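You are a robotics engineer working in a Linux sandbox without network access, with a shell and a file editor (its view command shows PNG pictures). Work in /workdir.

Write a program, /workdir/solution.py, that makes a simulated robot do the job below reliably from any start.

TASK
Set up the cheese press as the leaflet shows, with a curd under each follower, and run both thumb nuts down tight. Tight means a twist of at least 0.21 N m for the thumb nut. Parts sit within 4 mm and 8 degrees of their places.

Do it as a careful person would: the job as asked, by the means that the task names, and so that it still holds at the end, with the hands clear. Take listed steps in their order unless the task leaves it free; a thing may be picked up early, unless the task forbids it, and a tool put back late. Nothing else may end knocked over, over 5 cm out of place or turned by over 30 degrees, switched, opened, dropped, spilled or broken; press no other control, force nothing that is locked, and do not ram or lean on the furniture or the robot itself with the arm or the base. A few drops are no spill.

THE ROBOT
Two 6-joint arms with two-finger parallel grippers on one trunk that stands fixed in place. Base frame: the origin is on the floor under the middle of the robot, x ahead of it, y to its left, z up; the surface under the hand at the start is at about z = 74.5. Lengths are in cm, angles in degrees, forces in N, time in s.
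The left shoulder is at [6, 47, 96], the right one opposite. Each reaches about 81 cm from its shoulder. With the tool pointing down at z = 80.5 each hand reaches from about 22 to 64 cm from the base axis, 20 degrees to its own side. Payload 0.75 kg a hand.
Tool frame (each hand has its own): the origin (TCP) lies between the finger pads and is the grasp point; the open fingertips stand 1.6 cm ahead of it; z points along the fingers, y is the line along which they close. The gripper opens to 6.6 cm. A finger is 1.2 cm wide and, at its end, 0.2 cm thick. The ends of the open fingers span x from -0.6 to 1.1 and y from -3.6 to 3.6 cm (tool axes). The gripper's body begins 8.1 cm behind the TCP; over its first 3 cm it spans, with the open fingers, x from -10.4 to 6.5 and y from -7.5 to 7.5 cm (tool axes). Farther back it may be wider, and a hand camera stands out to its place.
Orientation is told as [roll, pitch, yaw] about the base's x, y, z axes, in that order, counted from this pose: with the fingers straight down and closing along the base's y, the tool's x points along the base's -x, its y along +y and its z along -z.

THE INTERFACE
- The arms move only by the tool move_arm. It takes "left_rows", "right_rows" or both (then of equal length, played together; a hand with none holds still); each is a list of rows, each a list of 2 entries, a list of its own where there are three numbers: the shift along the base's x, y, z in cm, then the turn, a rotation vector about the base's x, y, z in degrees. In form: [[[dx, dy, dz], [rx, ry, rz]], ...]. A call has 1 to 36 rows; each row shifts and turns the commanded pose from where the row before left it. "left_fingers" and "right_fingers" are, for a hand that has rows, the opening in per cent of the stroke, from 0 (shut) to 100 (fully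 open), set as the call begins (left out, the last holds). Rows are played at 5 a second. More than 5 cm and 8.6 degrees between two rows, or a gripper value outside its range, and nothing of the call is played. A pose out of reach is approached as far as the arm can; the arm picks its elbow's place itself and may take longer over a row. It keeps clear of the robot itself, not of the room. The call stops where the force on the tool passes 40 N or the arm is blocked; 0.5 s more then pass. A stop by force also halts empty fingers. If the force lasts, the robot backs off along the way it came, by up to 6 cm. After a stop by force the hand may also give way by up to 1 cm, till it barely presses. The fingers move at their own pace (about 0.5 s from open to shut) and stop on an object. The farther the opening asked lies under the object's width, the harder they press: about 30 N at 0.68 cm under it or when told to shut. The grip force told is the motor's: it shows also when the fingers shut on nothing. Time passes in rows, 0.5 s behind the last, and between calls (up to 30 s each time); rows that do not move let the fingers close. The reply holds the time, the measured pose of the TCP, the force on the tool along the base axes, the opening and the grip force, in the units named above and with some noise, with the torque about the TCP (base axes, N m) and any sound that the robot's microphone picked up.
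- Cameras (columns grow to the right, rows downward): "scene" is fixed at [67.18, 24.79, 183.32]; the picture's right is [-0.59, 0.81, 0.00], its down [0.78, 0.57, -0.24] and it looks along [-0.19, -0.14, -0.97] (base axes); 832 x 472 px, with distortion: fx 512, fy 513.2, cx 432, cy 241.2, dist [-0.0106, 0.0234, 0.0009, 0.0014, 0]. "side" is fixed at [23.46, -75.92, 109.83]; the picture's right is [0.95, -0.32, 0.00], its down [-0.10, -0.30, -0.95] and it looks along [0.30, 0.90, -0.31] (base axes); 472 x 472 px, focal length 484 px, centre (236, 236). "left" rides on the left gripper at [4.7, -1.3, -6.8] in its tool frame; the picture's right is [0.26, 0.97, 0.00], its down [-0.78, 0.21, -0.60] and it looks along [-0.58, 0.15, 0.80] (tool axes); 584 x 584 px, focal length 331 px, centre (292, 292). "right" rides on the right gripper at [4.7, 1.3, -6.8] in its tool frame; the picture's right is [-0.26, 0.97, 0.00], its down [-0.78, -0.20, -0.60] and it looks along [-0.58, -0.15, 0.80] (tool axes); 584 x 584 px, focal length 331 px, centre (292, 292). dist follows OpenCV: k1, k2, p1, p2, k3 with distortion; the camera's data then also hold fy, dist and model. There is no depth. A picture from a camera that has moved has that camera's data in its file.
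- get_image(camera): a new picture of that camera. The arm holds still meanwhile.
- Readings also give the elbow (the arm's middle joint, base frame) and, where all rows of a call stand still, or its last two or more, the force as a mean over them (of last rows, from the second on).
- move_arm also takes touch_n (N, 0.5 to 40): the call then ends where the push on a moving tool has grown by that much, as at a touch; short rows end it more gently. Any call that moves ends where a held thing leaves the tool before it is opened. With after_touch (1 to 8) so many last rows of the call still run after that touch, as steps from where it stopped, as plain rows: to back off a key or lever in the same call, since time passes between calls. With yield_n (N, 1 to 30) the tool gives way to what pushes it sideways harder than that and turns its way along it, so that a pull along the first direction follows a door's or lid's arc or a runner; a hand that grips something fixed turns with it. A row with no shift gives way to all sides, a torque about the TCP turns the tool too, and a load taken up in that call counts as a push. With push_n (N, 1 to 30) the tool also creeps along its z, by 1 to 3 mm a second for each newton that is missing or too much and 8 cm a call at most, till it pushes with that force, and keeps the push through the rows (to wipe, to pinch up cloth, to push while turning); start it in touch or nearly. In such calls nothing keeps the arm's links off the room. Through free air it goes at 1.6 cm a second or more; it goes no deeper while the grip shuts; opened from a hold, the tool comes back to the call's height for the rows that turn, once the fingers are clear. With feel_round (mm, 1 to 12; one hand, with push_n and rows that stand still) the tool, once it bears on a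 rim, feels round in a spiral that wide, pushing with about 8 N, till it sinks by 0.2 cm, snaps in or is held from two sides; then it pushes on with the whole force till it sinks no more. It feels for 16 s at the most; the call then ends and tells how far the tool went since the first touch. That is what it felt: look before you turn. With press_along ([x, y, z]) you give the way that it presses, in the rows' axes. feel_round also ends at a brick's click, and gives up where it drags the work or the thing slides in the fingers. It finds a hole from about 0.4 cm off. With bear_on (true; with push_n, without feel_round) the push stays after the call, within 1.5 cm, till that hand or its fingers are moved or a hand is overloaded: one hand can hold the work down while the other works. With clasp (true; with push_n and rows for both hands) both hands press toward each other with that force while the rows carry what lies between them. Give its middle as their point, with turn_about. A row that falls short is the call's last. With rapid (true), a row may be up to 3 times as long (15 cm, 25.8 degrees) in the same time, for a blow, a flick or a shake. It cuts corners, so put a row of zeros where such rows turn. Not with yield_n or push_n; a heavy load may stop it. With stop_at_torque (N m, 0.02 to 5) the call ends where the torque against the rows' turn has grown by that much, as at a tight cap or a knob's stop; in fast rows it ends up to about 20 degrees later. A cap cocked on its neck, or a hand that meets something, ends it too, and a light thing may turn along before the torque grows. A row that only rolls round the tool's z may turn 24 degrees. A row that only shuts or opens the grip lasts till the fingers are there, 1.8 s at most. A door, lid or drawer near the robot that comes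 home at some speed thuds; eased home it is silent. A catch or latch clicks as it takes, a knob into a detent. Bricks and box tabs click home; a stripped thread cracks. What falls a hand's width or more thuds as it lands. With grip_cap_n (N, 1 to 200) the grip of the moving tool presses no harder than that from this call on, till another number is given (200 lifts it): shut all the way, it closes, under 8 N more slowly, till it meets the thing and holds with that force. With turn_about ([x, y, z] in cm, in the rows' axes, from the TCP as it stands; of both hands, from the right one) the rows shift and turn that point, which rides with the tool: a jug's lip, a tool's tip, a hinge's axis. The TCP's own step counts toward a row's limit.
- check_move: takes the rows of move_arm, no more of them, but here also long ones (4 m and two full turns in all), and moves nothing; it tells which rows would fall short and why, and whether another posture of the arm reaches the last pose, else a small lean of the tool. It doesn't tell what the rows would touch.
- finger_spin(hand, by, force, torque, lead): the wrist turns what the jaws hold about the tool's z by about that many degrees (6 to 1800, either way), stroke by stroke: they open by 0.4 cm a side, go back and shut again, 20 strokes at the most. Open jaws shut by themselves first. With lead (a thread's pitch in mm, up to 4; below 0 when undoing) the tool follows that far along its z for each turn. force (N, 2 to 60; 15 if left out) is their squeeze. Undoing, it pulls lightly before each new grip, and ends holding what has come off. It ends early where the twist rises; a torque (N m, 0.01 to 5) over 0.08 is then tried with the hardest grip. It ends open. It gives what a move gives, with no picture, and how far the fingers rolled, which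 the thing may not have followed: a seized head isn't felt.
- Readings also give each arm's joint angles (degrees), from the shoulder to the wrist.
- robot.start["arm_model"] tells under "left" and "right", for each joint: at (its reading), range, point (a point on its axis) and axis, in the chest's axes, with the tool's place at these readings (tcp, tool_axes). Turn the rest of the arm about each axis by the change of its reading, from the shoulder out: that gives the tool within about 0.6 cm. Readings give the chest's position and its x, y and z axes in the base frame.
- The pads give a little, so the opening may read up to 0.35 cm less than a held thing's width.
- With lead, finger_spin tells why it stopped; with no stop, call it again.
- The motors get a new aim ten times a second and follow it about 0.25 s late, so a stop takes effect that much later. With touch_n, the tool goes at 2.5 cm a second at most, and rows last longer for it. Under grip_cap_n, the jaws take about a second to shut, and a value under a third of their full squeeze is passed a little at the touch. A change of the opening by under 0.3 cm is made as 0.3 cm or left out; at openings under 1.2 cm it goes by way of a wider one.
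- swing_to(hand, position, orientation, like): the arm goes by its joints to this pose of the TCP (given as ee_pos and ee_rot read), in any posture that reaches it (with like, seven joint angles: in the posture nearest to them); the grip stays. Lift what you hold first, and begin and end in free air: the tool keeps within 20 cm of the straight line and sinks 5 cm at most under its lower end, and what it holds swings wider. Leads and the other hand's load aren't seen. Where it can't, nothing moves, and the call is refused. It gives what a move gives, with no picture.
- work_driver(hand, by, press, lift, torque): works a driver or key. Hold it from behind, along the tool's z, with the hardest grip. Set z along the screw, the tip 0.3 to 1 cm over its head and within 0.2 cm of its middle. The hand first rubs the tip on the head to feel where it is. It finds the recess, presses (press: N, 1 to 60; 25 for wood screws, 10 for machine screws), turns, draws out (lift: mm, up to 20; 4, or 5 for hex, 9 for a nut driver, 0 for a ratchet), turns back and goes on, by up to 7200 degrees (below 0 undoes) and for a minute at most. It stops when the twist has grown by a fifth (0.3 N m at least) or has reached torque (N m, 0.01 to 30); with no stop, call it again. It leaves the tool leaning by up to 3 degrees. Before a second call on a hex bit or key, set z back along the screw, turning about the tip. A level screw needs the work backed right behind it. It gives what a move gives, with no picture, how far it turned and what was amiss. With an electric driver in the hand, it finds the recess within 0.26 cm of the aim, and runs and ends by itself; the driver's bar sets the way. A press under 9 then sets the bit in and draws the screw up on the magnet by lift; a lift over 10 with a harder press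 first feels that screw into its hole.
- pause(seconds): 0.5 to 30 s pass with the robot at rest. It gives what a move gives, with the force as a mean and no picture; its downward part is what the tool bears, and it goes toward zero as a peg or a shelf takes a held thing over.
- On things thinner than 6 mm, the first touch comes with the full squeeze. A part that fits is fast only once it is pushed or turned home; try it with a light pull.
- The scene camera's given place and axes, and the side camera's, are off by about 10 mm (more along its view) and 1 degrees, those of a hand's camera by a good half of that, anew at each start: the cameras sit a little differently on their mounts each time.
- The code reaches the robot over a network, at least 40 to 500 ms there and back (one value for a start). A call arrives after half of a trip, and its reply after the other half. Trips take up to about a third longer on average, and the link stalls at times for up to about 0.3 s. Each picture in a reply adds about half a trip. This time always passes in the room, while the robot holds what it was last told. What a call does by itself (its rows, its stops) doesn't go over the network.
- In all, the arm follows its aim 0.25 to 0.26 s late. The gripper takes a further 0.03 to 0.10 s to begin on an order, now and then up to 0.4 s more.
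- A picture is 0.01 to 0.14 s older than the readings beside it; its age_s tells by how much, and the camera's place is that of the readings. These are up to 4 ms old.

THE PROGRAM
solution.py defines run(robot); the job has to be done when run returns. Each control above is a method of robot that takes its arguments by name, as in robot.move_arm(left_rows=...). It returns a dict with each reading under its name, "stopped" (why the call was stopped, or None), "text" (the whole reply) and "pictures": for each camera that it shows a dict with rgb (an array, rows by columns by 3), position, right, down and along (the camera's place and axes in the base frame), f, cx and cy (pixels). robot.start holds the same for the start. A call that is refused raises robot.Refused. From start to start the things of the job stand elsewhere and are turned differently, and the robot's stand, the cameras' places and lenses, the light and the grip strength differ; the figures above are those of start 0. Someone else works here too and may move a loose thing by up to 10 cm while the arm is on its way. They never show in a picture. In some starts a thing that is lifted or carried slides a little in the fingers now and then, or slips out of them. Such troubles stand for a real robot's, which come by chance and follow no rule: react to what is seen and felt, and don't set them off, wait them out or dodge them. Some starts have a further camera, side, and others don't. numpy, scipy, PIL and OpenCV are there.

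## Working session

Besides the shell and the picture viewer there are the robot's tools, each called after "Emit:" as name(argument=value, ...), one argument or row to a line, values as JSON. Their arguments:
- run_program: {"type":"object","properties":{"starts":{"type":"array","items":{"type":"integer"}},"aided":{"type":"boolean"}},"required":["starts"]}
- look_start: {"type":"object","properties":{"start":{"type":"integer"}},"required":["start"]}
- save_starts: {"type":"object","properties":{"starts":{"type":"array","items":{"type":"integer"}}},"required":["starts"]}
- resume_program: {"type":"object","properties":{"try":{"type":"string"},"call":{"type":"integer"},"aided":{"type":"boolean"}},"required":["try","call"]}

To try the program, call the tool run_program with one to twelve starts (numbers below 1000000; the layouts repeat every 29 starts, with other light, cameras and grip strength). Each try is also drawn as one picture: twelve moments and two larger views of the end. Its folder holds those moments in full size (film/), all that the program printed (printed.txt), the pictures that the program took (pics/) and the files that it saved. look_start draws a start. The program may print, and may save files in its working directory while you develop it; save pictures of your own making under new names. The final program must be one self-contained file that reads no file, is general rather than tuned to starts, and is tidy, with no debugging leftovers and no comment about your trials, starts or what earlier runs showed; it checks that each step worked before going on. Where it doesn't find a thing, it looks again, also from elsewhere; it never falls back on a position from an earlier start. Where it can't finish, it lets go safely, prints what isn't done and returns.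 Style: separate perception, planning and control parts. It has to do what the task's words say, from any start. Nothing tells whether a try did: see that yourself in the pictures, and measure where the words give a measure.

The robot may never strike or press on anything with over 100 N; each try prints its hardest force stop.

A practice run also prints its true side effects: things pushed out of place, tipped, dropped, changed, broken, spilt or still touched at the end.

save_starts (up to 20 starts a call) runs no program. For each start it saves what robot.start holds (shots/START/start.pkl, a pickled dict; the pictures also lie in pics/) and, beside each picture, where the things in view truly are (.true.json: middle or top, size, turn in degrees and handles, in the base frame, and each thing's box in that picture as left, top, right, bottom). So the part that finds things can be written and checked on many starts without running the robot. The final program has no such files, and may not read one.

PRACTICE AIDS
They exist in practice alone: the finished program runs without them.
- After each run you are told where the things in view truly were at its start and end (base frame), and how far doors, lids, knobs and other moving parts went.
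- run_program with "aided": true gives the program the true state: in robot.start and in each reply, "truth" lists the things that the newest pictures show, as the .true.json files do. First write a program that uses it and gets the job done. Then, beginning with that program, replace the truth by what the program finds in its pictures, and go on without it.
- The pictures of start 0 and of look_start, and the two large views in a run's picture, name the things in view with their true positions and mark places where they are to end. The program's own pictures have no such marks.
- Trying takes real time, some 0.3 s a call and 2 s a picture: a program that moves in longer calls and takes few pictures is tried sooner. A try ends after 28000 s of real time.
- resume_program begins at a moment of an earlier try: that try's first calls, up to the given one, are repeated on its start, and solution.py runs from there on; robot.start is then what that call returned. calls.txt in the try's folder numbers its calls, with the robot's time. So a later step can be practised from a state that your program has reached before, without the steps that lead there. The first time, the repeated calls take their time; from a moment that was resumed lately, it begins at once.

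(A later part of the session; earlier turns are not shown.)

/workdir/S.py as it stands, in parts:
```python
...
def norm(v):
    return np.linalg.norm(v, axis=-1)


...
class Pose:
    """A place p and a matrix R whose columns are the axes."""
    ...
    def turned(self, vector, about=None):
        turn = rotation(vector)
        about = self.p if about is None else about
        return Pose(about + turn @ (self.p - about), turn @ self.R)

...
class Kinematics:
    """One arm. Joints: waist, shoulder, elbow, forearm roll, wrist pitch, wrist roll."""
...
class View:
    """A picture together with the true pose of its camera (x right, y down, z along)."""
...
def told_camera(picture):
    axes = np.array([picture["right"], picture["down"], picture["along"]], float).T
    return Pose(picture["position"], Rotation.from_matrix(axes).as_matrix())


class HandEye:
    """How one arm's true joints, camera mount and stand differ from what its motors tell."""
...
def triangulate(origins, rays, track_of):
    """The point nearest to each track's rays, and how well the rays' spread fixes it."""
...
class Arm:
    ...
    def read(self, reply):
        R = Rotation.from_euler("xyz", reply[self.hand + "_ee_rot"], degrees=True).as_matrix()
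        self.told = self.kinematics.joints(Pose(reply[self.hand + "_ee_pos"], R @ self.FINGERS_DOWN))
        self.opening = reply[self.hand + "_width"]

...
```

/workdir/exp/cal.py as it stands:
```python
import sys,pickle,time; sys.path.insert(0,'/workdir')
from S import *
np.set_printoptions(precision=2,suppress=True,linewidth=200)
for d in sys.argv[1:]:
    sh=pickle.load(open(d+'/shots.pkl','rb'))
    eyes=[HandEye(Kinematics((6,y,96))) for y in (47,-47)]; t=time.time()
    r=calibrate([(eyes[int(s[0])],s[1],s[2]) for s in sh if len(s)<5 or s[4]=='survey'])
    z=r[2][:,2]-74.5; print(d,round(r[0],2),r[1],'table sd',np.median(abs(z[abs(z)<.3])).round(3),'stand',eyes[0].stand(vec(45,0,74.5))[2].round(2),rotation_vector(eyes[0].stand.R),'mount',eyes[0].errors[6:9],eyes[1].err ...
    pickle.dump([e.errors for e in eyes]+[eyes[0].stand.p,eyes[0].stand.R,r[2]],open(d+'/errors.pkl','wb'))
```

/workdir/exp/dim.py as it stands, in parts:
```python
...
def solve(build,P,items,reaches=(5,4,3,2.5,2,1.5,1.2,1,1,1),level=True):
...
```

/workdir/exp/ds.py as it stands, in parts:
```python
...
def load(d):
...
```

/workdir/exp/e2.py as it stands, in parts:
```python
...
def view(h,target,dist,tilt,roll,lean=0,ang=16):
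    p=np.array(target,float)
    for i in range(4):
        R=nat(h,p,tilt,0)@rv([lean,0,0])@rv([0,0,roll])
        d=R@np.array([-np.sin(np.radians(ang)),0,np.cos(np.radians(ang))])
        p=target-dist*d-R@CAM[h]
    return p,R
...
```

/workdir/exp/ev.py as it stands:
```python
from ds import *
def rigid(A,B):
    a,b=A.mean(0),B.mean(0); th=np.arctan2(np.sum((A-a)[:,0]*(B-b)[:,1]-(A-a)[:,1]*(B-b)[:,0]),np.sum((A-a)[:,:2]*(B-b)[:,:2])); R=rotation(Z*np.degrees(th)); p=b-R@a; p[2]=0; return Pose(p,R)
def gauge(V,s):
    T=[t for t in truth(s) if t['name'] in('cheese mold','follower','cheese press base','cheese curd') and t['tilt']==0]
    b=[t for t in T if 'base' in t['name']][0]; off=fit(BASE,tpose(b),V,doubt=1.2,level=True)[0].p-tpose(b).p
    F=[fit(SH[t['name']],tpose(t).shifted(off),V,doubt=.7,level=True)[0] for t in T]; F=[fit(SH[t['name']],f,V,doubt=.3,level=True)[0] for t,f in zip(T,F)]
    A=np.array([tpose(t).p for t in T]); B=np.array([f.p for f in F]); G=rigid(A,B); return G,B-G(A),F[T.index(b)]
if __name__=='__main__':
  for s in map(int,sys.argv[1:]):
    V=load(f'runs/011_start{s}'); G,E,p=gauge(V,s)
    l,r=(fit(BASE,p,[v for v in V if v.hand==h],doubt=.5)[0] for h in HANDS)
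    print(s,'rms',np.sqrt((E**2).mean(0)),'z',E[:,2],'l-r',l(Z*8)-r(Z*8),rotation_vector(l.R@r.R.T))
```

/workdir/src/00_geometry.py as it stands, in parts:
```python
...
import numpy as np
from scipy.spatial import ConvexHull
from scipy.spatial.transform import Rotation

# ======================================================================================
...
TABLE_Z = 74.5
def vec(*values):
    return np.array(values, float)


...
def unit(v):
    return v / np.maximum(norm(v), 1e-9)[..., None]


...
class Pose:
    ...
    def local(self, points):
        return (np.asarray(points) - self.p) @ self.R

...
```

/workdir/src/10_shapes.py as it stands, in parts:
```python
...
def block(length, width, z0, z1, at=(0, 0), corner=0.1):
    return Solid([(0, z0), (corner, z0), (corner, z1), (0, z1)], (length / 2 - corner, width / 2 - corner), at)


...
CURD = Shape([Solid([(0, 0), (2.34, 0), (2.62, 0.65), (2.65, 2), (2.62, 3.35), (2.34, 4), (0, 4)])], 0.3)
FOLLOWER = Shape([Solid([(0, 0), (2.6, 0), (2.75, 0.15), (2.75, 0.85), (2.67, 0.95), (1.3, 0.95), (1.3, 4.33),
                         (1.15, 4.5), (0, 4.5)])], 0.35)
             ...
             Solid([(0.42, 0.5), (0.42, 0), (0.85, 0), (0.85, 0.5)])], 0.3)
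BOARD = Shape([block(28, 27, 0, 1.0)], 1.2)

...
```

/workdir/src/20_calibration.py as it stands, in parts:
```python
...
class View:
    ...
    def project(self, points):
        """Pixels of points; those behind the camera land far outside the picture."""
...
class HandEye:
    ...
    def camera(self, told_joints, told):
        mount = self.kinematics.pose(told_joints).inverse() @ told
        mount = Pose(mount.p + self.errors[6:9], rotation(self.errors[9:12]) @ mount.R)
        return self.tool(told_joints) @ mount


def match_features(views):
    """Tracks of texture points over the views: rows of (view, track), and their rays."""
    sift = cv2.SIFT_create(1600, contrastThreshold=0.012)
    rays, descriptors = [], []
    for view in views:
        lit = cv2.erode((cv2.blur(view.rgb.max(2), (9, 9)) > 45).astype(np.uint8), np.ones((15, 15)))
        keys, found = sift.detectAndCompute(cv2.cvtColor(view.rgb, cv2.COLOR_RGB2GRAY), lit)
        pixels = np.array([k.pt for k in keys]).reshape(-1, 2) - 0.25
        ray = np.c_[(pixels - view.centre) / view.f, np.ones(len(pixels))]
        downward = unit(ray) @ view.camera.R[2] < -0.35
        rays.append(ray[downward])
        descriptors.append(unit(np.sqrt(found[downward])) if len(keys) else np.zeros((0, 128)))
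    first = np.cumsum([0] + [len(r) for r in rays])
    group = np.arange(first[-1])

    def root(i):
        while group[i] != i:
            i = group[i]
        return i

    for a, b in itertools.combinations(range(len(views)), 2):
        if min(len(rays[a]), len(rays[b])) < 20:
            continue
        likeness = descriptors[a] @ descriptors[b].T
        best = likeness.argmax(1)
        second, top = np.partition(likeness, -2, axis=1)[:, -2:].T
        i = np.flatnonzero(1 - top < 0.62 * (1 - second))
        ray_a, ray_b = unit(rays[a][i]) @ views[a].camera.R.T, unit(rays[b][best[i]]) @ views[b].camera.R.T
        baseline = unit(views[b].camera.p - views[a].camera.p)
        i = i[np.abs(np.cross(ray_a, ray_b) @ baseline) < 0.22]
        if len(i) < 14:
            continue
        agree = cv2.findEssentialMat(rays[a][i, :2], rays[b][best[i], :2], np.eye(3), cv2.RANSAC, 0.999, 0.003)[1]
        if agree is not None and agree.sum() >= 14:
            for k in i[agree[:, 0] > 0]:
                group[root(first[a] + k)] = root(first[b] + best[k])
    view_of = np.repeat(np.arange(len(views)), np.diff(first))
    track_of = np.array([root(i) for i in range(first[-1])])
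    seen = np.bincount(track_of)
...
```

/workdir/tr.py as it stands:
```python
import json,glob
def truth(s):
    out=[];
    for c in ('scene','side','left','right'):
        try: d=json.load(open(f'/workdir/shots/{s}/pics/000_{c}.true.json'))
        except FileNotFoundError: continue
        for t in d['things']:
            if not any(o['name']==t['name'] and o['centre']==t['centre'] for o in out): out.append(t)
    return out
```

View /workdir/v/a.png

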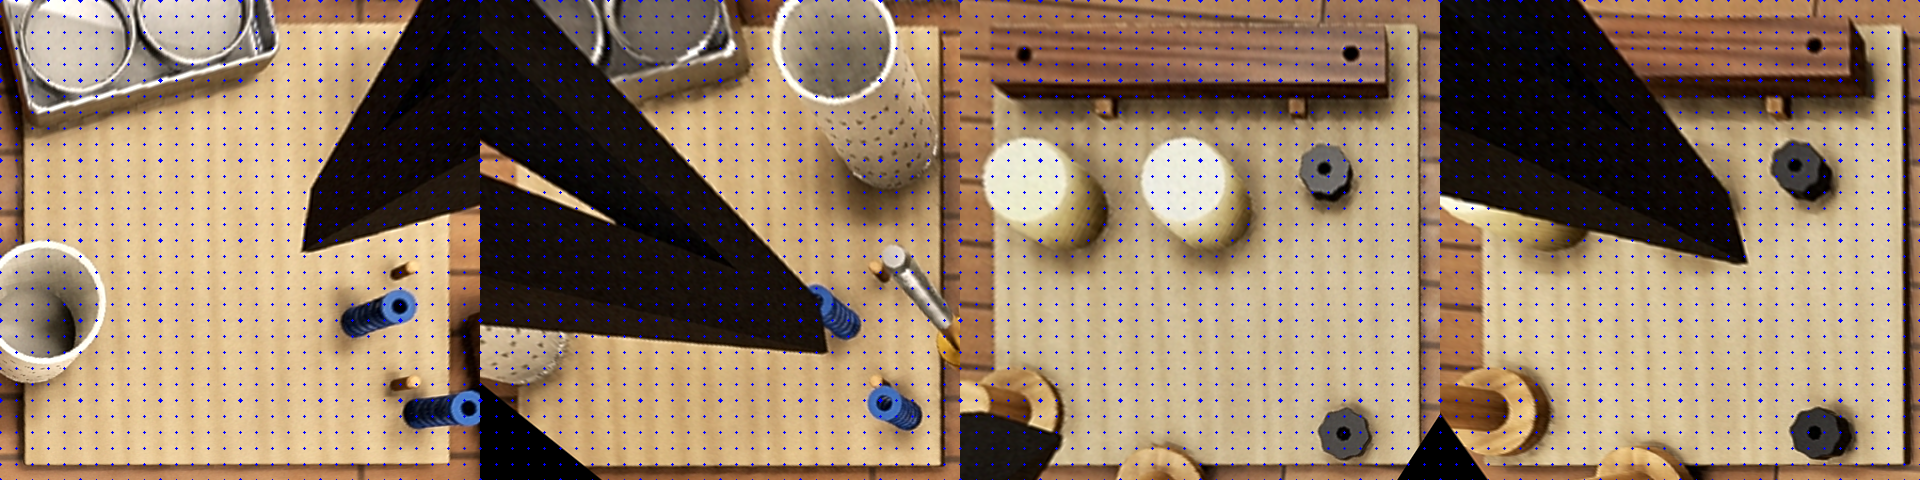

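```bash
cd /workdir; export OMP_NUM_THREADS=1; cp src/20_calibration.py exp/cal_old.py; python - <<'EOF'
s=open('/workdir/src/10_shapes.py').read()
s=s.replace("(2.75, 0.85), (2.67, 0.95), (1.3, 0.95)","(2.75, 0.88), (2.66, 1.0), (1.3, 1.0)").replace("block(28, 27, 0, 1.0)","block(26.9, 27.9, 0, 1.0)")
open('/workdir/src/10_shapes.py','w').write(s)
s=open('/workdir/src/20_calibration.py').read()
a=s.index('def match_features'); b=s.index('    first = np.cumsum')
s=s[:a]+'''def table_features(view, scale=10, extent=42):
    """Texture points of a view laid flat on the table: places, rays (camera axes), descriptors."""
    steps = np.arange(-extent, extent, 1 / scale)
    corner = vec(*(view.camera.p + 0.4 * extent * view.camera.axis)[:2], TABLE_Z)
    grid = corner + np.stack([*np.meshgrid(steps, steps), np.zeros((len(steps),) * 2)], -1)
    pixels = view.project(grid).astype(np.float32)
    flat = cv2.remap(view.rgb, pixels, None, cv2.INTER_LINEAR)
    lit = cv2.erode((cv2.blur(flat.max(2), (7, 7)) > 45).astype(np.uint8), np.ones((13, 13)))
    sift, grey = cv2.SIFT_create(2000, contrastThreshold=0.01), cv2.cvtColor(flat, cv2.COLOR_RGB2GRAY)
    keys = list({key.pt: key for key in sift.detect(grey, lit) if key.size < 14}.values())
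    for key in keys:
        key.angle = 0
    keys, found = sift.compute(grey, keys)
    if not keys:
        return np.zeros((0, 3)), np.zeros((0, 3)), np.zeros((0, 128))
    places = corner + np.c_[(np.array([key.pt for key in keys]) - 0.25) / scale - extent, np.zeros(len(keys))]
    rays = view.camera.local(places)
    return places, rays / rays[:, 2:], unit(np.sqrt(found))


def match_features(views):
    """Tracks of texture points over the views: for each ray its view, its track, its direction."""
    places, rays, descriptors = zip(*map(table_features, views))
'''+s[b:]
a=s.index('        likeness = '); b=s.index('        if len(i) < 14')
s=s[:a]+'''        apart = cdist(places[a], places[b])
        likeness = np.where(apart < 9, descriptors[a] @ descriptors[b].T, 0)
        best = likeness.argmax(1)
        second, top = np.partition(likeness, -2, axis=1)[:, -2:].T
        i = np.flatnonzero((1 - top < 0.62 * (1 - second)) & (top > 0.9) & (likeness.argmax(0)[best] == np.arange(len(best))))
'''+s[b:]
open('/workdir/src/20_calibration.py','w').write(s)
s=open('/workdir/src/00_geometry.py').read()
s=s.replace("from scipy.spatial import ConvexHull\n","from scipy.spatial import ConvexHull\nfrom scipy.spatial.distance import cdist\n")
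open('/workdir/src/00_geometry.py','w').write(s)
EOF
./build.sh exp/e7.py; time (python exp/cal.py runs/011_start{0,1,2,4,9,10} > v/cal1.txt &  python exp/cal.py runs/011_start{12,13,14,16,23,27}  > v/cal2.txt; wait); cat v/cal[12].txt;  python exp/ev.py 0 1 2 4 9 10 12 13 14 16 23 27
```

```text
794 solution.py
runs/011_start0 0.35 1995 table sd 0.084 stand 74.52 [-0.05  0.1   0.  ] mount [-0.25 -0.05 -0.  ] [ 0.25 -0.4  -0.18]
runs/011_start1 0.31 1757 table sd 0.071 stand 74.6 [-0.05  0.15  0.  ] mount [-0.5   0.1   0.67] [-0.37 -0.35  1.02]
runs/011_start2 0.27 1408 table sd 0.082 stand 74.98 [-0.35 -0.5   0.  ] mount [ 0.48 -0.03 -0.66] [-0.12 -0.42 -0.14]
runs/011_start4 0.34 2315 table sd 0.095 stand 73.88 [-0.05  0.3   0.  ] mount [ 0.2   0.51 -0.25] [0.14 0.07 0.03]
runs/011_start9 0.34 2276 table sd 0.102 stand 74.64 [-0.15 -0.15  0.  ] mount [-0.33 -0.24  0.44] [ 0.55  0.39 -1.15]
runs/011_start10 0.3 1718 table sd 0.086 stand 74.56 [ 0.   -0.05  0.  ] mount [-0.28 -0.1   1.32] [-0.77  0.48  0.75]
runs/011_start12 0.31 1127 table sd 0.101 stand 74.96 [ 0.05 -0.5   0.  ] mount [ 0.49 -0.4  -0.76] [-0.55  0.09  0.57]
runs/011_start13 0.28 2517 table sd 0.074 stand 74.7 [ 0.1 -0.2  0. ] mount [-0.52  0.31  0.25] [0.11 0.18 0.15]
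runs/011_start14 0.29 2105 table sd 0.079 stand 74.84 [ 0.1 -0.3  0. ] mount [-0.49  0.49  1.3 ] [ 0.04  0.15 -0.95]
runs/011_start16 0.3 1670 table sd 0.09 stand 74.7 [ 0.2  -0.25  0.  ] mount [0.09 0.08 0.07] [ 0.37 -0.02  0.36]
runs/011_start23 0.27 2213 table sd 0.066 stand 74.46 [0.15 0.15 0.  ] mount [-0.14 -0.09 -0.14] [-0.8  -0.06  0.6 ]
runs/011_start27 0.26 1827 table sd 0.086 stand 75.22 [-0.1 -0.6  0. ] mount [-0.33 -0.04 -0.06] [ 0.35  0.04 -0.75]
0 rms [0.01 0.03 0.03] z [-0.03 -0.   -0.   -0.03 -0.   -0.04] l-r [-0.02 -0.04  0.07] [-0.08 -0.11 -0.07]
1 rms [0.02 0.04 0.05] z [-0.01  0.02 -0.02  0.03  0.09] l-r [ 0.02 -0.05  0.01] [0.01 0.08 0.03]
2 rms [0.01 0.03 0.14] z [ 0.11  0.14  0.22 -0.02  0.1   0.19] l-r [-0.    0.06 -0.09] [-0.7  -0.21  0.08]
4 rms [0.03 0.08 0.06] z [ 0.04 -0.11  0.04  0.07 -0.09  0.    0.03] l-r [ 0.01 -0.12 -0.01] [-0.22  0.24  0.14]
9 rms [0.04 0.04 0.07] z [-0.09 -0.02 -0.09 -0.06 -0.06 -0.1 ] l-r [-0.02  0.   -0.09] [-0.14  0.03  0.33]
10 rms [0.03 0.04 0.09] z [ 0.03  0.05  0.15 -0.09  0.05  0.08] l-r [ 0.01  0.06 -0.01] [-0.07  0.12  0.09]
12 rms [0.07 0.17 0.18] z [ 0.06 -0.04  0.03  0.33  0.02  0.33 -0.11] l-r [-0.12  0.11 -0.04] [ 0.99  0.72 -0.23]
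13 rms [0.01 0.02 0.06] z [ 0.01 -0.08  0.07 -0.08  0.01] l-r [ 0.03 -0.06 -0.03] [-0.08  0.07  0.06]
14 rms [0.03 0.1  0.03] z [-0.04 -0.02 -0.01  0.06  0.01 -0.03] l-r [-0.04 -0.31  0.15] [0.01 0.13 0.26]
16 rms [0.04 0.03 0.02] z [ 0.04  0.    0.02  0.    0.02 -0.  ] l-r [-0.01  0.04  0.1 ] [-0.42  0.21  0.09]
23 rms [0.01 0.02 0.04] z [-0.01 -0.03  0.01  0.06 -0.05 -0.    0.07] l-r [-0.   -0.    0.01] [-0.17  0.16  0.05]
27 rms [0.02 0.03 0.04] z [ 0.02 -0.05  0.03  0.06  0.    0.03  0.08] l-r [-0.06  0.09  0.07] [-0.22 -0.01  0.04]
real	1m22.839s
user	2m36.662s
sys	0m3.548s
```

```bash
cd /workdir; export OMP_NUM_THREADS=1; cat > exp/a16.py <<'EOF'
from ds import *
import S
for st in map(int,sys.argv[1:]):
    d=f'runs/011_start{st}'; sh=pickle.load(open(d+'/shots.pkl','rb')); er=pickle.load(open(d+'/errors.pkl','rb'))
    eyes=[HandEye(Kinematics((6,y,96))) for y in (47,-47)]; told=[told_camera(s[2]) for s in sh]
    for e,x in zip(eyes,er): e.errors=x
    views=[View(s[2],eyes[int(s[0])].camera(s[1],t)) for s,t in zip(sh,told)]; vo,to,rays=match_features(views)
    side=np.array([int(s[0]) for s in sh])[vo]; both=(np.bincount(to,side)>0)&(np.bincount(to,1-side)>0)
    def misses(x):
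        for i,e in enumerate(eyes): e.errors=x[15*i:15*i+15]
        eyes[1].stand=Pose(x[30:33]).turned(x[33:36],vec(6,-47,96))
        C=[eyes[int(s[0])].camera(s[1],t) for s,t in zip(sh,told)]; o=np.array([c.p for c in C])[vo]
        r=unit(rays*np.c_[1+x[36+side]/100,1+x[36+side]/100,np.ones(len(vo))]); w=np.einsum('nij,nj->ni',np.array([c.R for c in C])[vo],r)
        P,F=triangulate(o,w,to); return (unit(P[to]-o)-w)*331,F
    for name,ext in(('plain',[1e-4]*8),('shift',[1]*3+[1e-4]*5),('pose',[1]*6+[1e-4]*2),('all',[1]*8)):
        sp=np.r_[HandEye.SPREAD,HandEye.SPREAD,ext]; x=np.r_[er[0],er[1],np.zeros(8)]
        for sc in(6,4,3,2,1.3,1,.6,.6,.6):
            m,F=misses(x); worst=np.zeros(len(F)); np.maximum.at(worst,to,norm(m)); tr=(np.linalg.eigvalsh(F)[:,0]>.02)/(1+(worst/sc)**2)
            res=lambda x: np.r_[(misses(x)[0]*tr[to,None]).ravel(),1.5*x/sp]; now=res(x); J=np.array([(res(x+.001*e)-now)/.001 for e in np.eye(len(x))]); x=x-np.linalg.solve(J@J.T,J@now)
        m=norm(misses(x)[0]); print(st,name,'med',np.median(m).round(3),'cross',both.sum(),np.median(m[both[to]]).round(2),(m[both[to]]<.7).sum(),'ext',x[30:],'cost',np.log1p((m/.5)**2).sum().round())
EOF
(python exp/a16.py 12 0 4 > v/c1.txt & python exp/a16.py 14 23 2 > v/c2.txt; wait); cat v/c[12].txt
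```

```text
12 plain med 0.325 cross 95 0.49 221 ext [-0.  0. -0. -0.  0.  0.  0. -0.] cost 2834.0
12 shift med 0.325 cross 95 0.49 224 ext [-0.12  0.46 -0.5  -0.    0.    0.    0.   -0.  ] cost 2802.0
12 pose med 0.32 cross 95 0.47 228 ext [-0.05  0.56 -0.19 -0.27  0.23  0.39  0.   -0.  ] cost 2796.0
12 all med 0.319 cross 95 0.48 227 ext [-0.05  0.55 -0.19 -0.27  0.22  0.39  0.1  -0.04] cost 2799.0
0 plain med 0.33 cross 273 0.46 555 ext [ 0.  0.  0.  0. -0. -0. -0.  0.] cost 5682.0
0 shift med 0.32 cross 273 0.45 552 ext [ 0.09 -0.05  0.75  0.   -0.   -0.   -0.   -0.  ] cost 5620.0
0 pose med 0.317 cross 273 0.45 559 ext [ 0.06 -0.14  0.42  0.17 -0.45 -0.05 -0.   -0.  ] cost 5611.0
0 all med 0.319 cross 273 0.45 555 ext [ 0.06 -0.13  0.43  0.18 -0.43 -0.06 -0.18 -0.06] cost 5605.0
4 plain med 0.356 cross 149 0.47 307 ext [ 0. -0.  0.  0. -0. -0.  0.  0.] cost 3990.0
4 shift med 0.35 cross 149 0.44 307 ext [ 0.09 -0.2   0.34  0.   -0.   -0.    0.    0.  ] cost 3981.0
4 pose med 0.352 cross 149 0.44 310 ext [ 0.05 -0.24  0.26  0.06 -0.15 -0.27  0.    0.  ] cost 3979.0
4 all med 0.347 cross 149 0.44 308 ext [ 0.05 -0.2   0.24  0.01 -0.15 -0.27  0.59  0.43] cost 3930.0
14 plain med 0.291 cross 179 0.47 395 ext [ 0. -0.  0.  0.  0. -0. -0. -0.] cost 5285.0
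14 shift med 0.291 cross 179 0.45 399 ext [ 0.21 -0.08  0.24  0.    0.   -0.   -0.   -0.  ] cost 5281.0
14 pose med 0.289 cross 179 0.42 404 ext [ 0.17 -0.28  0.21  0.2   0.23 -0.37 -0.   -0.  ] cost 5273.0
14 all med 0.288 cross 179 0.41 403 ext [ 0.17 -0.28  0.19  0.23  0.2  -0.37 -0.04 -0.23] cost 5267.0
23 plain med 0.282 cross 238 0.45 509 ext [ 0. -0. -0. -0.  0. -0.  0. -0.] cost 4238.0
23 shift med 0.28 cross 238 0.44 509 ext [ 0.25 -0.22 -0.2  -0.    0.   -0.    0.   -0.  ] cost 4228.0
23 pose med 0.277 cross 238 0.42 516 ext [ 0.24 -0.18  0.01 -0.06  0.33 -0.2   0.   -0.  ] cost 4221.0
23 all med 0.279 cross 238 0.42 515 ext [ 0.24 -0.19 -0.01 -0.05  0.31 -0.2   0.16 -0.14] cost 4222.0
2 plain med 0.275 cross 71 0.53 133 ext [-0. -0. -0. -0.  0.  0.  0. -0.] cost 3142.0
2 shift med 0.275 cross 71 0.48 137 ext [-0.45 -0.04 -0.29 -0.    0.    0.    0.   -0.  ] cost 3137.0
2 pose med 0.275 cross 71 0.49 138 ext [-0.4   0.03 -0.12 -0.16  0.1   0.34  0.   -0.  ] cost 3136.0
2 all med 0.274 cross 71 0.49 138 ext [-0.4   0.03 -0.12 -0.16  0.09  0.34  0.01 -0.03] cost 3136.0
```

```bash
cd /workdir; ls; ls src exp runs; cat build.sh; wc -l src/*
```

```text
S.py
__pycache__
build.sh
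exp
mont.py
pics
plot.py
runs
shots
solution.py
src
start0
tr.py
v
exp:
a1.py
a10.py
a11.py
a12.py
a13.py
a14.py
a15.py
a16.py
a2.py
a3.py
a4.py
a5.py
a6.py
a7.py
a8.py
a9.py
cal.py
cal_old.py
dim.py
ds.py
e1.py
e2.py
e3.py
e4.py
e5.py
e6.py
e7.py
ev.py
kin.py
lib.py
sfm.py
sv.py

runs:
003_start5
004_start0
005_start0
006_start0
006_start1
006_start19
007_start1
008_start1
009_start1
010_start0
011_start0
011_start1
011_start10
011_start12
011_start13
011_start14
011_start16
011_start2
011_start23
011_start27
011_start4
011_start9
012_start0
012_start16

src:
00_geometry.py
10_shapes.py
20_calibration.py
25_fit.py
50_control.py
90_dev.py
#!/bin/bash
# ./build.sh            -> final file
# ./build.sh dev        -> final + harness
# ./build.sh exp/x.py   -> library parts + experiment + harness
cd /workdir
LIB=$(ls src/[0-5]*.py)
if [ -z "$1" ]; then cat $LIB src/[6-8]*.py > solution.py
elif [ "$1" = dev ]; then cat $LIB src/[6-8]*.py src/90_dev.py > solution.py
else cat $LIB $(ls src/[6-8]*.py 2>/dev/null) "$1" src/90_dev.py > solution.py; fi
cat $LIB $(ls src/[6-8]*.py 2>/dev/null) > S.py
python -m py_compile solution.py && wc -l solution.py
  155 src/00_geometry.py
  164 src/10_shapes.py
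  192 src/20_calibration.py
   94 src/25_fit.py
  117 src/50_control.py
   33 src/90_dev.py
  755 total
```

```bash
cd /workdir; cat src/00_geometry.py src/10_shapes.py
```

```text
"""Sets up the cheese press: pan, molds, curds, followers, bar, springs, thumb nuts.

The file has five parts: geometry, perception, planning, control and the job itself.
Lengths are in cm, angles in degrees, places in the robot's base frame.
"""
import itertools

import cv2
import numpy as np
from scipy.spatial import ConvexHull
from scipy.spatial.distance import cdist
from scipy.spatial.transform import Rotation

# ======================================================================================
# GEOMETRY: poses, the arms' kinematics and the shapes of the parts
# ======================================================================================

X, Y, Z = np.eye(3)
HANDS = ("left", "right")
TABLE_Z = 74.5


def vec(*values):
    return np.array(values, float)


def norm(v):
    return np.linalg.norm(v, axis=-1)


def unit(v):
    return v / np.maximum(norm(v), 1e-9)[..., None]


def rotation(vector):
    """The matrix of a rotation vector."""
    return cv2.Rodrigues(np.radians(np.asarray(vector, float)))[0]


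def rotation_vector(matrix):
    return Rotation.from_matrix(matrix).as_rotvec(degrees=True)


def angle_between(a, b):
    return np.degrees(np.arccos(np.clip(unit(a) @ unit(b), -1, 1)))


def azimuth(v):
    return np.degrees(np.arctan2(v[1], v[0]))


def wrap(angle, period=360.0):
    return (angle + period / 2) % period - period / 2


def swing(a, b):
    """The shortest rotation that takes direction a to direction b."""
    axis = np.cross(a, b)
    if norm(axis) < 1e-6:
        axis = np.cross(a, X if abs(a[0]) < 0.8 else Y)
    return rotation(unit(axis) * angle_between(a, b))


class Pose:
    """A place p and a matrix R whose columns are the axes."""

    def __init__(self, p=(0, 0, 0), R=None):
        self.p = np.array(p, float)
        self.R = np.eye(3) if R is None else R

    def __matmul__(self, other):
        return Pose(self.p + self.R @ other.p, self.R @ other.R)

    def __call__(self, points):
        return np.asarray(points) @ self.R.T + self.p

    def inverse(self):
        return Pose(-self.p @ self.R, self.R.T)

    def local(self, points):
        return (np.asarray(points) - self.p) @ self.R

    def shifted(self, step):
        return Pose(self.p + step, self.R)

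    def turned(self, vector, about=None):
        turn = rotation(vector)
        about = self.p if about is None else about
        return Pose(about + turn @ (self.p - about), turn @ self.R)

    def toward(self, other, share):
        turn = rotation(share * rotation_vector(other.R @ self.R.T))
        return Pose(self.p + share * (other.p - self.p), turn @ self.R)

    @property
    def axis(self):
        return self.R[:, 2]

    @property
    def yaw(self):
        return azimuth(self.R[:, 0])

    @property
    def tilt(self):
        return angle_between(self.axis, Z)


def level_pose(p, yaw=0.0):
    return Pose(p, rotation(Z * yaw))


class Kinematics:
    """One arm. Joints: waist, shoulder, elbow, forearm roll, wrist pitch, wrist roll."""

    UPPER_ARM, UPPER_BEND, FOREARM, HAND = 30.585, 11.227, 30.0, 20.0
    LOW = vec(-170, -60, 2, -165, 10, -170)
    HIGH = vec(170, 68, 150, 165, 122, 170)
    REACH = 59.3

    def __init__(self, shoulder):
        self.shoulder = np.array(shoulder, float)

    def links(self, q):
        """The elbow, the wrist's centre and the tool's pose."""
        waist = rotation(Z * q[0])
        elbow = self.shoulder + self.UPPER_ARM * (waist @ rotation(Y * (q[1] + self.UPPER_BEND)))[:, 2]
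        forearm = waist @ rotation(Y * (q[1] + q[2]))
        wrist = elbow + self.FOREARM * forearm[:, 2]
        R = forearm @ rotation(Z * q[3]) @ rotation(Y * q[4]) @ rotation(Z * q[5])
        return elbow, wrist, Pose(wrist + self.HAND * R[:, 2], R)

    def pose(self, q):
        return self.links(q)[2]

    def stretch(self, pose):
        return norm(pose.p - self.HAND * pose.axis - self.shoulder)

    def joints(self, pose):
        v = pose.p - self.HAND * pose.axis - self.shoulder
        a, b, d = self.UPPER_ARM, self.FOREARM, norm(v)
        to_wrist = np.degrees(np.arctan2(np.hypot(v[0], v[1]), v[2]))
        at_shoulder = np.degrees(np.arccos(np.clip((a * a + d * d - b * b) / (2 * a * d), -1, 1)))
        at_elbow = np.degrees(np.arccos(np.clip((d * d - a * a - b * b) / (2 * a * b), -1, 1)))
        q = [azimuth(v), to_wrist - at_shoulder - self.UPPER_BEND, at_elbow + self.UPPER_BEND]
        W = (rotation(Z * q[0]) @ rotation(Y * (q[1] + q[2]))).T @ pose.R
        wrist = np.arctan2(W[1, 2], W[0, 2]), np.arccos(np.clip(W[2, 2], -1, 1)), np.arctan2(W[2, 1], -W[2, 0])
        return np.r_[q, np.degrees(wrist)]

    def allows(self, q):
        return bool(np.all(q >= self.LOW) and np.all(q <= self.HIGH))

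    def facing(self, p, tilt=0.0, roll=0.0, lean=0.0):
        """A tool pose at p: down, tilted away from the shoulder, leaned sideways, rolled."""
        R = rotation(Z * azimuth(p - self.shoulder)) @ rotation(Y * (180 - tilt))
        return Pose(p, R @ rotation(X * lean) @ rotation(Z * roll))


class Solid:
    """A solid with one outline (r, z) all round its core, which is a point or a rectangle.

    The outline runs outward along the underside, up the flank and inward over the top.
    """

    GRID, MARGIN = 0.04, 2.0

    def __init__(self, outline, core=(0, 0), at=(0, 0), lobes=0, lobe_depth=0.0):
        self.outline, self.core, self.at = np.array(outline, float), np.array(core, float), vec(*at, 0)
        self.lobes, self.lobe_depth = lobes, lobe_depth
        sides = np.diff(self.outline, axis=0)
        self.normals = unit(sides[:, ::-1] * [1, -1])
        self.low = vec(0, self.outline[:, 1].min() - self.MARGIN)
        self.high = self.outline.max(0) + self.MARGIN
        self.field = self.distance_field()

    def distance_field(self):
        r, z = (np.arange(a, b + 2 * self.GRID, self.GRID) for a, b in zip(self.low, self.high))
        grid = np.stack(np.meshgrid(r, z, indexing="ij"), -1)
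        nearest, inside = np.full(grid.shape[:2], np.inf), np.zeros(grid.shape[:2], bool)
        for a, b in zip(self.outline, np.roll(self.outline, -1, 0)):
            if a[0] + b[0] > 0 and norm(b - a) > 0:
                share = np.clip((grid - a) @ (b - a) / norm(b - a) ** 2, 0, 1)
                nearest = np.minimum(nearest, norm(grid - a - share[..., None] * (b - a)))
            if a[1] != b[1]:
                spans = (a[1] > grid[..., 1]) != (b[1] > grid[..., 1])
                inside ^= spans & (grid[..., 0] < a[0] + (grid[..., 1] - a[1]) * (b[0] - a[0]) / (b[1] - a[1]))
        return np.where(inside, -nearest, nearest).astype(np.float32)

    def distance(self, points):
        """The distance of points from the surface, negative inside."""
        x, y = (np.maximum(np.abs(points[..., i] - self.at[i]) - self.core[i], 0) for i in (0, 1))
        r, z = np.sqrt(x * x + y * y), points[..., 2]
        near_r, near_z = np.minimum(r, self.high[0]), np.clip(z, self.low[1], self.high[1])
        cell = (near_r / self.GRID + 0.5).astype(int), ((near_z - self.low[1]) / self.GRID + 0.5).astype(int)
        return self.field[cell] + np.maximum(r - near_r, np.abs(z - near_z))

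    def rim(self, r, z, spacing):
        """Points round the solid at one place of its outline, with outward and tangent directions."""
        if self.core.any():
            points, outward = [], []
            for out, along in ((X, Y), (-X, Y), (Y, X), (-Y, X)):
                half, across = self.core @ along[:2], self.core @ np.abs(out[:2])
                count = max(3, int(2 * half / spacing))
                steps = ((np.arange(count) + 0.5) * 2 / count - 1) * half
                points.append(steps[:, None] * along + (across + r) * out)
                outward.append(np.tile(out, (count, 1)))
            points, outward = np.vstack(points), np.vstack(outward)
            return points + self.at + z * Z, outward, np.cross(Z, outward)
        count = max(10, int(2 * np.pi * r / spacing)) if not self.lobes else 6 * self.lobes
        angle = (np.arange(count) + 0.5) * 2 * np.pi / count
        outward = np.c_[np.cos(angle), np.sin(angle), 0 * angle]
        radius = r * (1 - self.lobe_depth * np.abs(np.sin(self.lobes * angle / 2)) ** 1.4)
        points = radius[:, None] * outward
        return points + self.at + z * Z, outward, unit(np.roll(points, -1, 0) - np.roll(points, 1, 0))

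    def creases(self, spacing):
        """For each corner of the outline: points, tangents, both faces' normals and the bend."""
        for (r, z), a, b in zip(self.outline[1:-1], self.normals, self.normals[1:]):
            points, outward, tangents = self.rim(r, z, spacing)
            bend = np.degrees(np.arctan2(a[0] * b[1] - a[1] * b[0], a @ b))
            yield points, tangents, a[0] * outward + a[1] * Z, b[0] * outward + b[1] * Z, np.full(len(points), bend)

    def flanks(self, spacing):
        """Places of the outline that can form a silhouette: rows of centre, r and normal."""
        for a, b, normal in zip(self.outline, self.outline[1:], self.normals):
            if normal[0] > 0.3 and not self.core.any() and not self.lobes:
                count = int(norm(b - a) / spacing + 0.5)
                for share in (np.arange(count) + 0.5) / max(count, 1):
                    r, z = a + share * (b - a)
                    yield *(self.at + z * Z), r, *normal


class Shape:
    """A part: solids in a frame whose origin is the middle of its underside."""

    def __init__(self, solids, spacing, marks=()):
        self.solids = solids
        creases = [crease for solid in [*solids, *marks] for crease in solid.creases(spacing)]
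        self.points, self.tangents, self.before, self.after, self.bend = map(np.concatenate, zip(*creases))
        self.flanks = np.array([row for solid in solids for row in solid.flanks(min(spacing, 0.5))]).reshape(-1, 6)
        self.height = max(solid.outline[:, 1].max() for solid in solids)
        self.middle = Z * self.height / 2
        self.radius = norm(self.points - self.middle).max()
        self.skin = np.vstack([solid.rim(r, z, 0.7)[0] for solid in solids for a, b in zip(solid.outline, solid.outline[1:])
                               for r, z in np.linspace(a, b, int(norm(b - a) / 0.7) + 1, endpoint=False)])

    def distance(self, points):
        return np.min([solid.distance(points) for solid in self.solids], axis=0)

    def edges(self, eye):
        """Points and tangents of the edges that face an eye; some may lie behind other faces."""
        a, b = (np.einsum("ni,ni->n", normal, unit(eye - self.points)) > 0.02 for normal in (self.before, self.after))
        shown = np.where(self.bend > 30, a | b, np.where(self.bend < -30, a & b, (a != b) & (self.bend > 0)))
        points, tangents = [self.points[shown]], [self.tangents[shown]]
        centre, (r, out, up) = self.flanks[:, :3], self.flanks[:, 3:].T
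        to_eye = eye - centre
        cosine = (r - up * to_eye[:, 2] / out) / np.maximum(norm(to_eye[:, :2]), 1e-6)
        for side in (-1, 1):
            angle = np.arctan2(to_eye[:, 1], to_eye[:, 0]) + side * np.arccos(np.clip(cosine, -1, 1))
            outward = np.c_[np.cos(angle), np.sin(angle), 0 * angle]
            points.append((centre + r[:, None] * outward)[np.abs(cosine) < 0.95])
            tangents.append((out[:, None] * Z - up[:, None] * outward)[np.abs(cosine) < 0.95])
        return np.vstack(points), np.vstack(tangents)


def block(length, width, z0, z1, at=(0, 0), corner=0.1):
    return Solid([(0, z0), (corner, z0), (corner, z1), (0, z1)], (length / 2 - corner, width / 2 - corner), at)


def disc(radius, z0, z1, at=(0, 0)):
    return Solid([(0, z0), (radius, z0), (radius, z1), (0, z1)], at=at)


ENDS = (-1, 1)
DECK, COLLAR_LOW, COLLAR_TOP, ROD_TOP, ROD_X, RING_X = 2.42, 10.4, 11.17, 17.6, 9.7, 3.69
PAN_FLOOR, MOLD_FLOOR = 0.25, 0.45
ROD = [(0, DECK), (0.68, DECK), (0.68, DECK + 0.7), (0.38, DECK + 0.7), (0.38, COLLAR_LOW), (1.0, COLLAR_LOW),
       (1.0, COLLAR_TOP), (0.38, COLLAR_TOP), (0.38, ROD_TOP - 0.1), (0.29, ROD_TOP), (0, ROD_TOP)]
PEG = [(0, DECK), (0.375, DECK), (0.375, DECK + 0.62), (0.15, DECK + 0.92), (0, DECK + 0.92)]
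PEG_PLACES = [(a * x, b * y) for x, y in ((8.29, 2.8), (5.5, 4.99)) for a in ENDS for b in ENDS]
RING = [(3.56, PAN_FLOOR), (3.56, 0.78), (3.43, 0.78), (3.16, 0.58), (3.16, PAN_FLOOR)]
BORE = [(0.7, 1.6), (0.48, 1.6), (0.48, 0), (0.7, 0)]

BASE = Shape([block(23.42, 12.92, 0.47, DECK)] + [Solid(ROD, at=(end * ROD_X, 0)) for end in ENDS]
             + [Solid(PEG, at=place) for place in PEG_PLACES], 0.6)
PAN = Shape([Solid([(0, 0), (0.4, 0), (0.6, 0.2), (0.6, 1.6), (0.4, 1.6), (0.4, PAN_FLOOR), (0, PAN_FLOOR)], (7.14, 3.86))]
            + [Solid(RING, at=(end * RING_X, 0)) for end in ENDS], 0.7)
MOLD = Shape([Solid([(0, 0), (2.8, 0), (3.1, 0.32), (3.1, 6), (2.79, 6), (2.8, MOLD_FLOOR), (0, MOLD_FLOOR)])], 0.45)
CURD = Shape([Solid([(0, 0), (2.34, 0), (2.62, 0.65), (2.65, 2), (2.62, 3.35), (2.34, 4), (0, 4)])], 0.3)
FOLLOWER = Shape([Solid([(0, 0), (2.6, 0), (2.75, 0.15), (2.75, 0.88), (2.66, 1.0), (1.3, 1.0), (1.3, 4.33),
                         (1.15, 4.5), (0, 4.5)])], 0.35)
BAR = Shape([block(23.4, 3.38, 0, 1.6)], 0.6, marks=[Solid(BORE, at=(end * ROD_X, 0)) for end in ENDS])
SPRING = Shape([Solid([(0.92, 1.5), (0.92, 2.7), (0.98, 3), (0.44, 3), (0.44, 0), (0.98, 0), (0.92, 0.3), (0.92, 1.5)])], 0.15)
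NUT = Shape([Solid([(1.59, 1), (1.59, 1.6), (0.46, 1.6), (0.46, 0.5), (1.59, 0.5), (1.59, 1)], lobes=8, lobe_depth=0.096),
             Solid([(0.42, 0.5), (0.42, 0), (0.85, 0), (0.85, 0.5)])], 0.3)
BOARD = Shape([block(26.9, 27.9, 0, 1.0)], 1.2)


class Hand:
    """The gripper in the tool frame: two wedge fingers, the rail with its cameras, the wrist."""

    TIP, PAD_X = 1.6, 0.3
    SECTIONS = [(1.6, -0.2, 0.9, 0.0, 0.2), (-2.7, -2.05, 2.05, 0.35, 2.5), (-5.3, -3.0, 3.0, 0.55, 3.0), (-7.2, -2.4, 2.4, 0.7, 3.4)]
    FINGER = np.array([(x, y, z) for z, x0, x1, y0, y1 in SECTIONS for x in (x0, x1) for y in (y0, y1)])
    FINGER_FACES = ConvexHull(FINGER).equations
    BOXES = [((-3.5, -7.5, -11), (3.5, 7.5, -7.2)), ((3.5, -3, -9.5), (6.5, 3, -6.3)),
             ((-12.5, -3, -15), (-3.5, 3, -9.3)), ((-4, -4, -22), (4, 4, -11))]

    @classmethod
    def hides(cls, eye, points, opening, margin=0.12):
        """Which points, given in the tool frame, lie behind a finger for this eye."""
        hidden = np.zeros(len(points), bool)
        for side in ENDS:
            mirror, root = vec(1, side, 1), Y * opening / 2
            start, rays = eye * mirror - root, (points - eye) * mirror
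            speed = rays @ cls.FINGER_FACES[:, :3].T
            time = (margin - cls.FINGER_FACES @ [*start, 1]) / np.where(np.abs(speed) < 1e-9, 1e-9, speed)
            enter, leave = np.where(speed < 0, time, 0).max(1), np.where(speed >= 0, time, 1).min(1)
            hidden |= np.maximum(enter, 0) < np.minimum(leave, 1)
        return hidden
```

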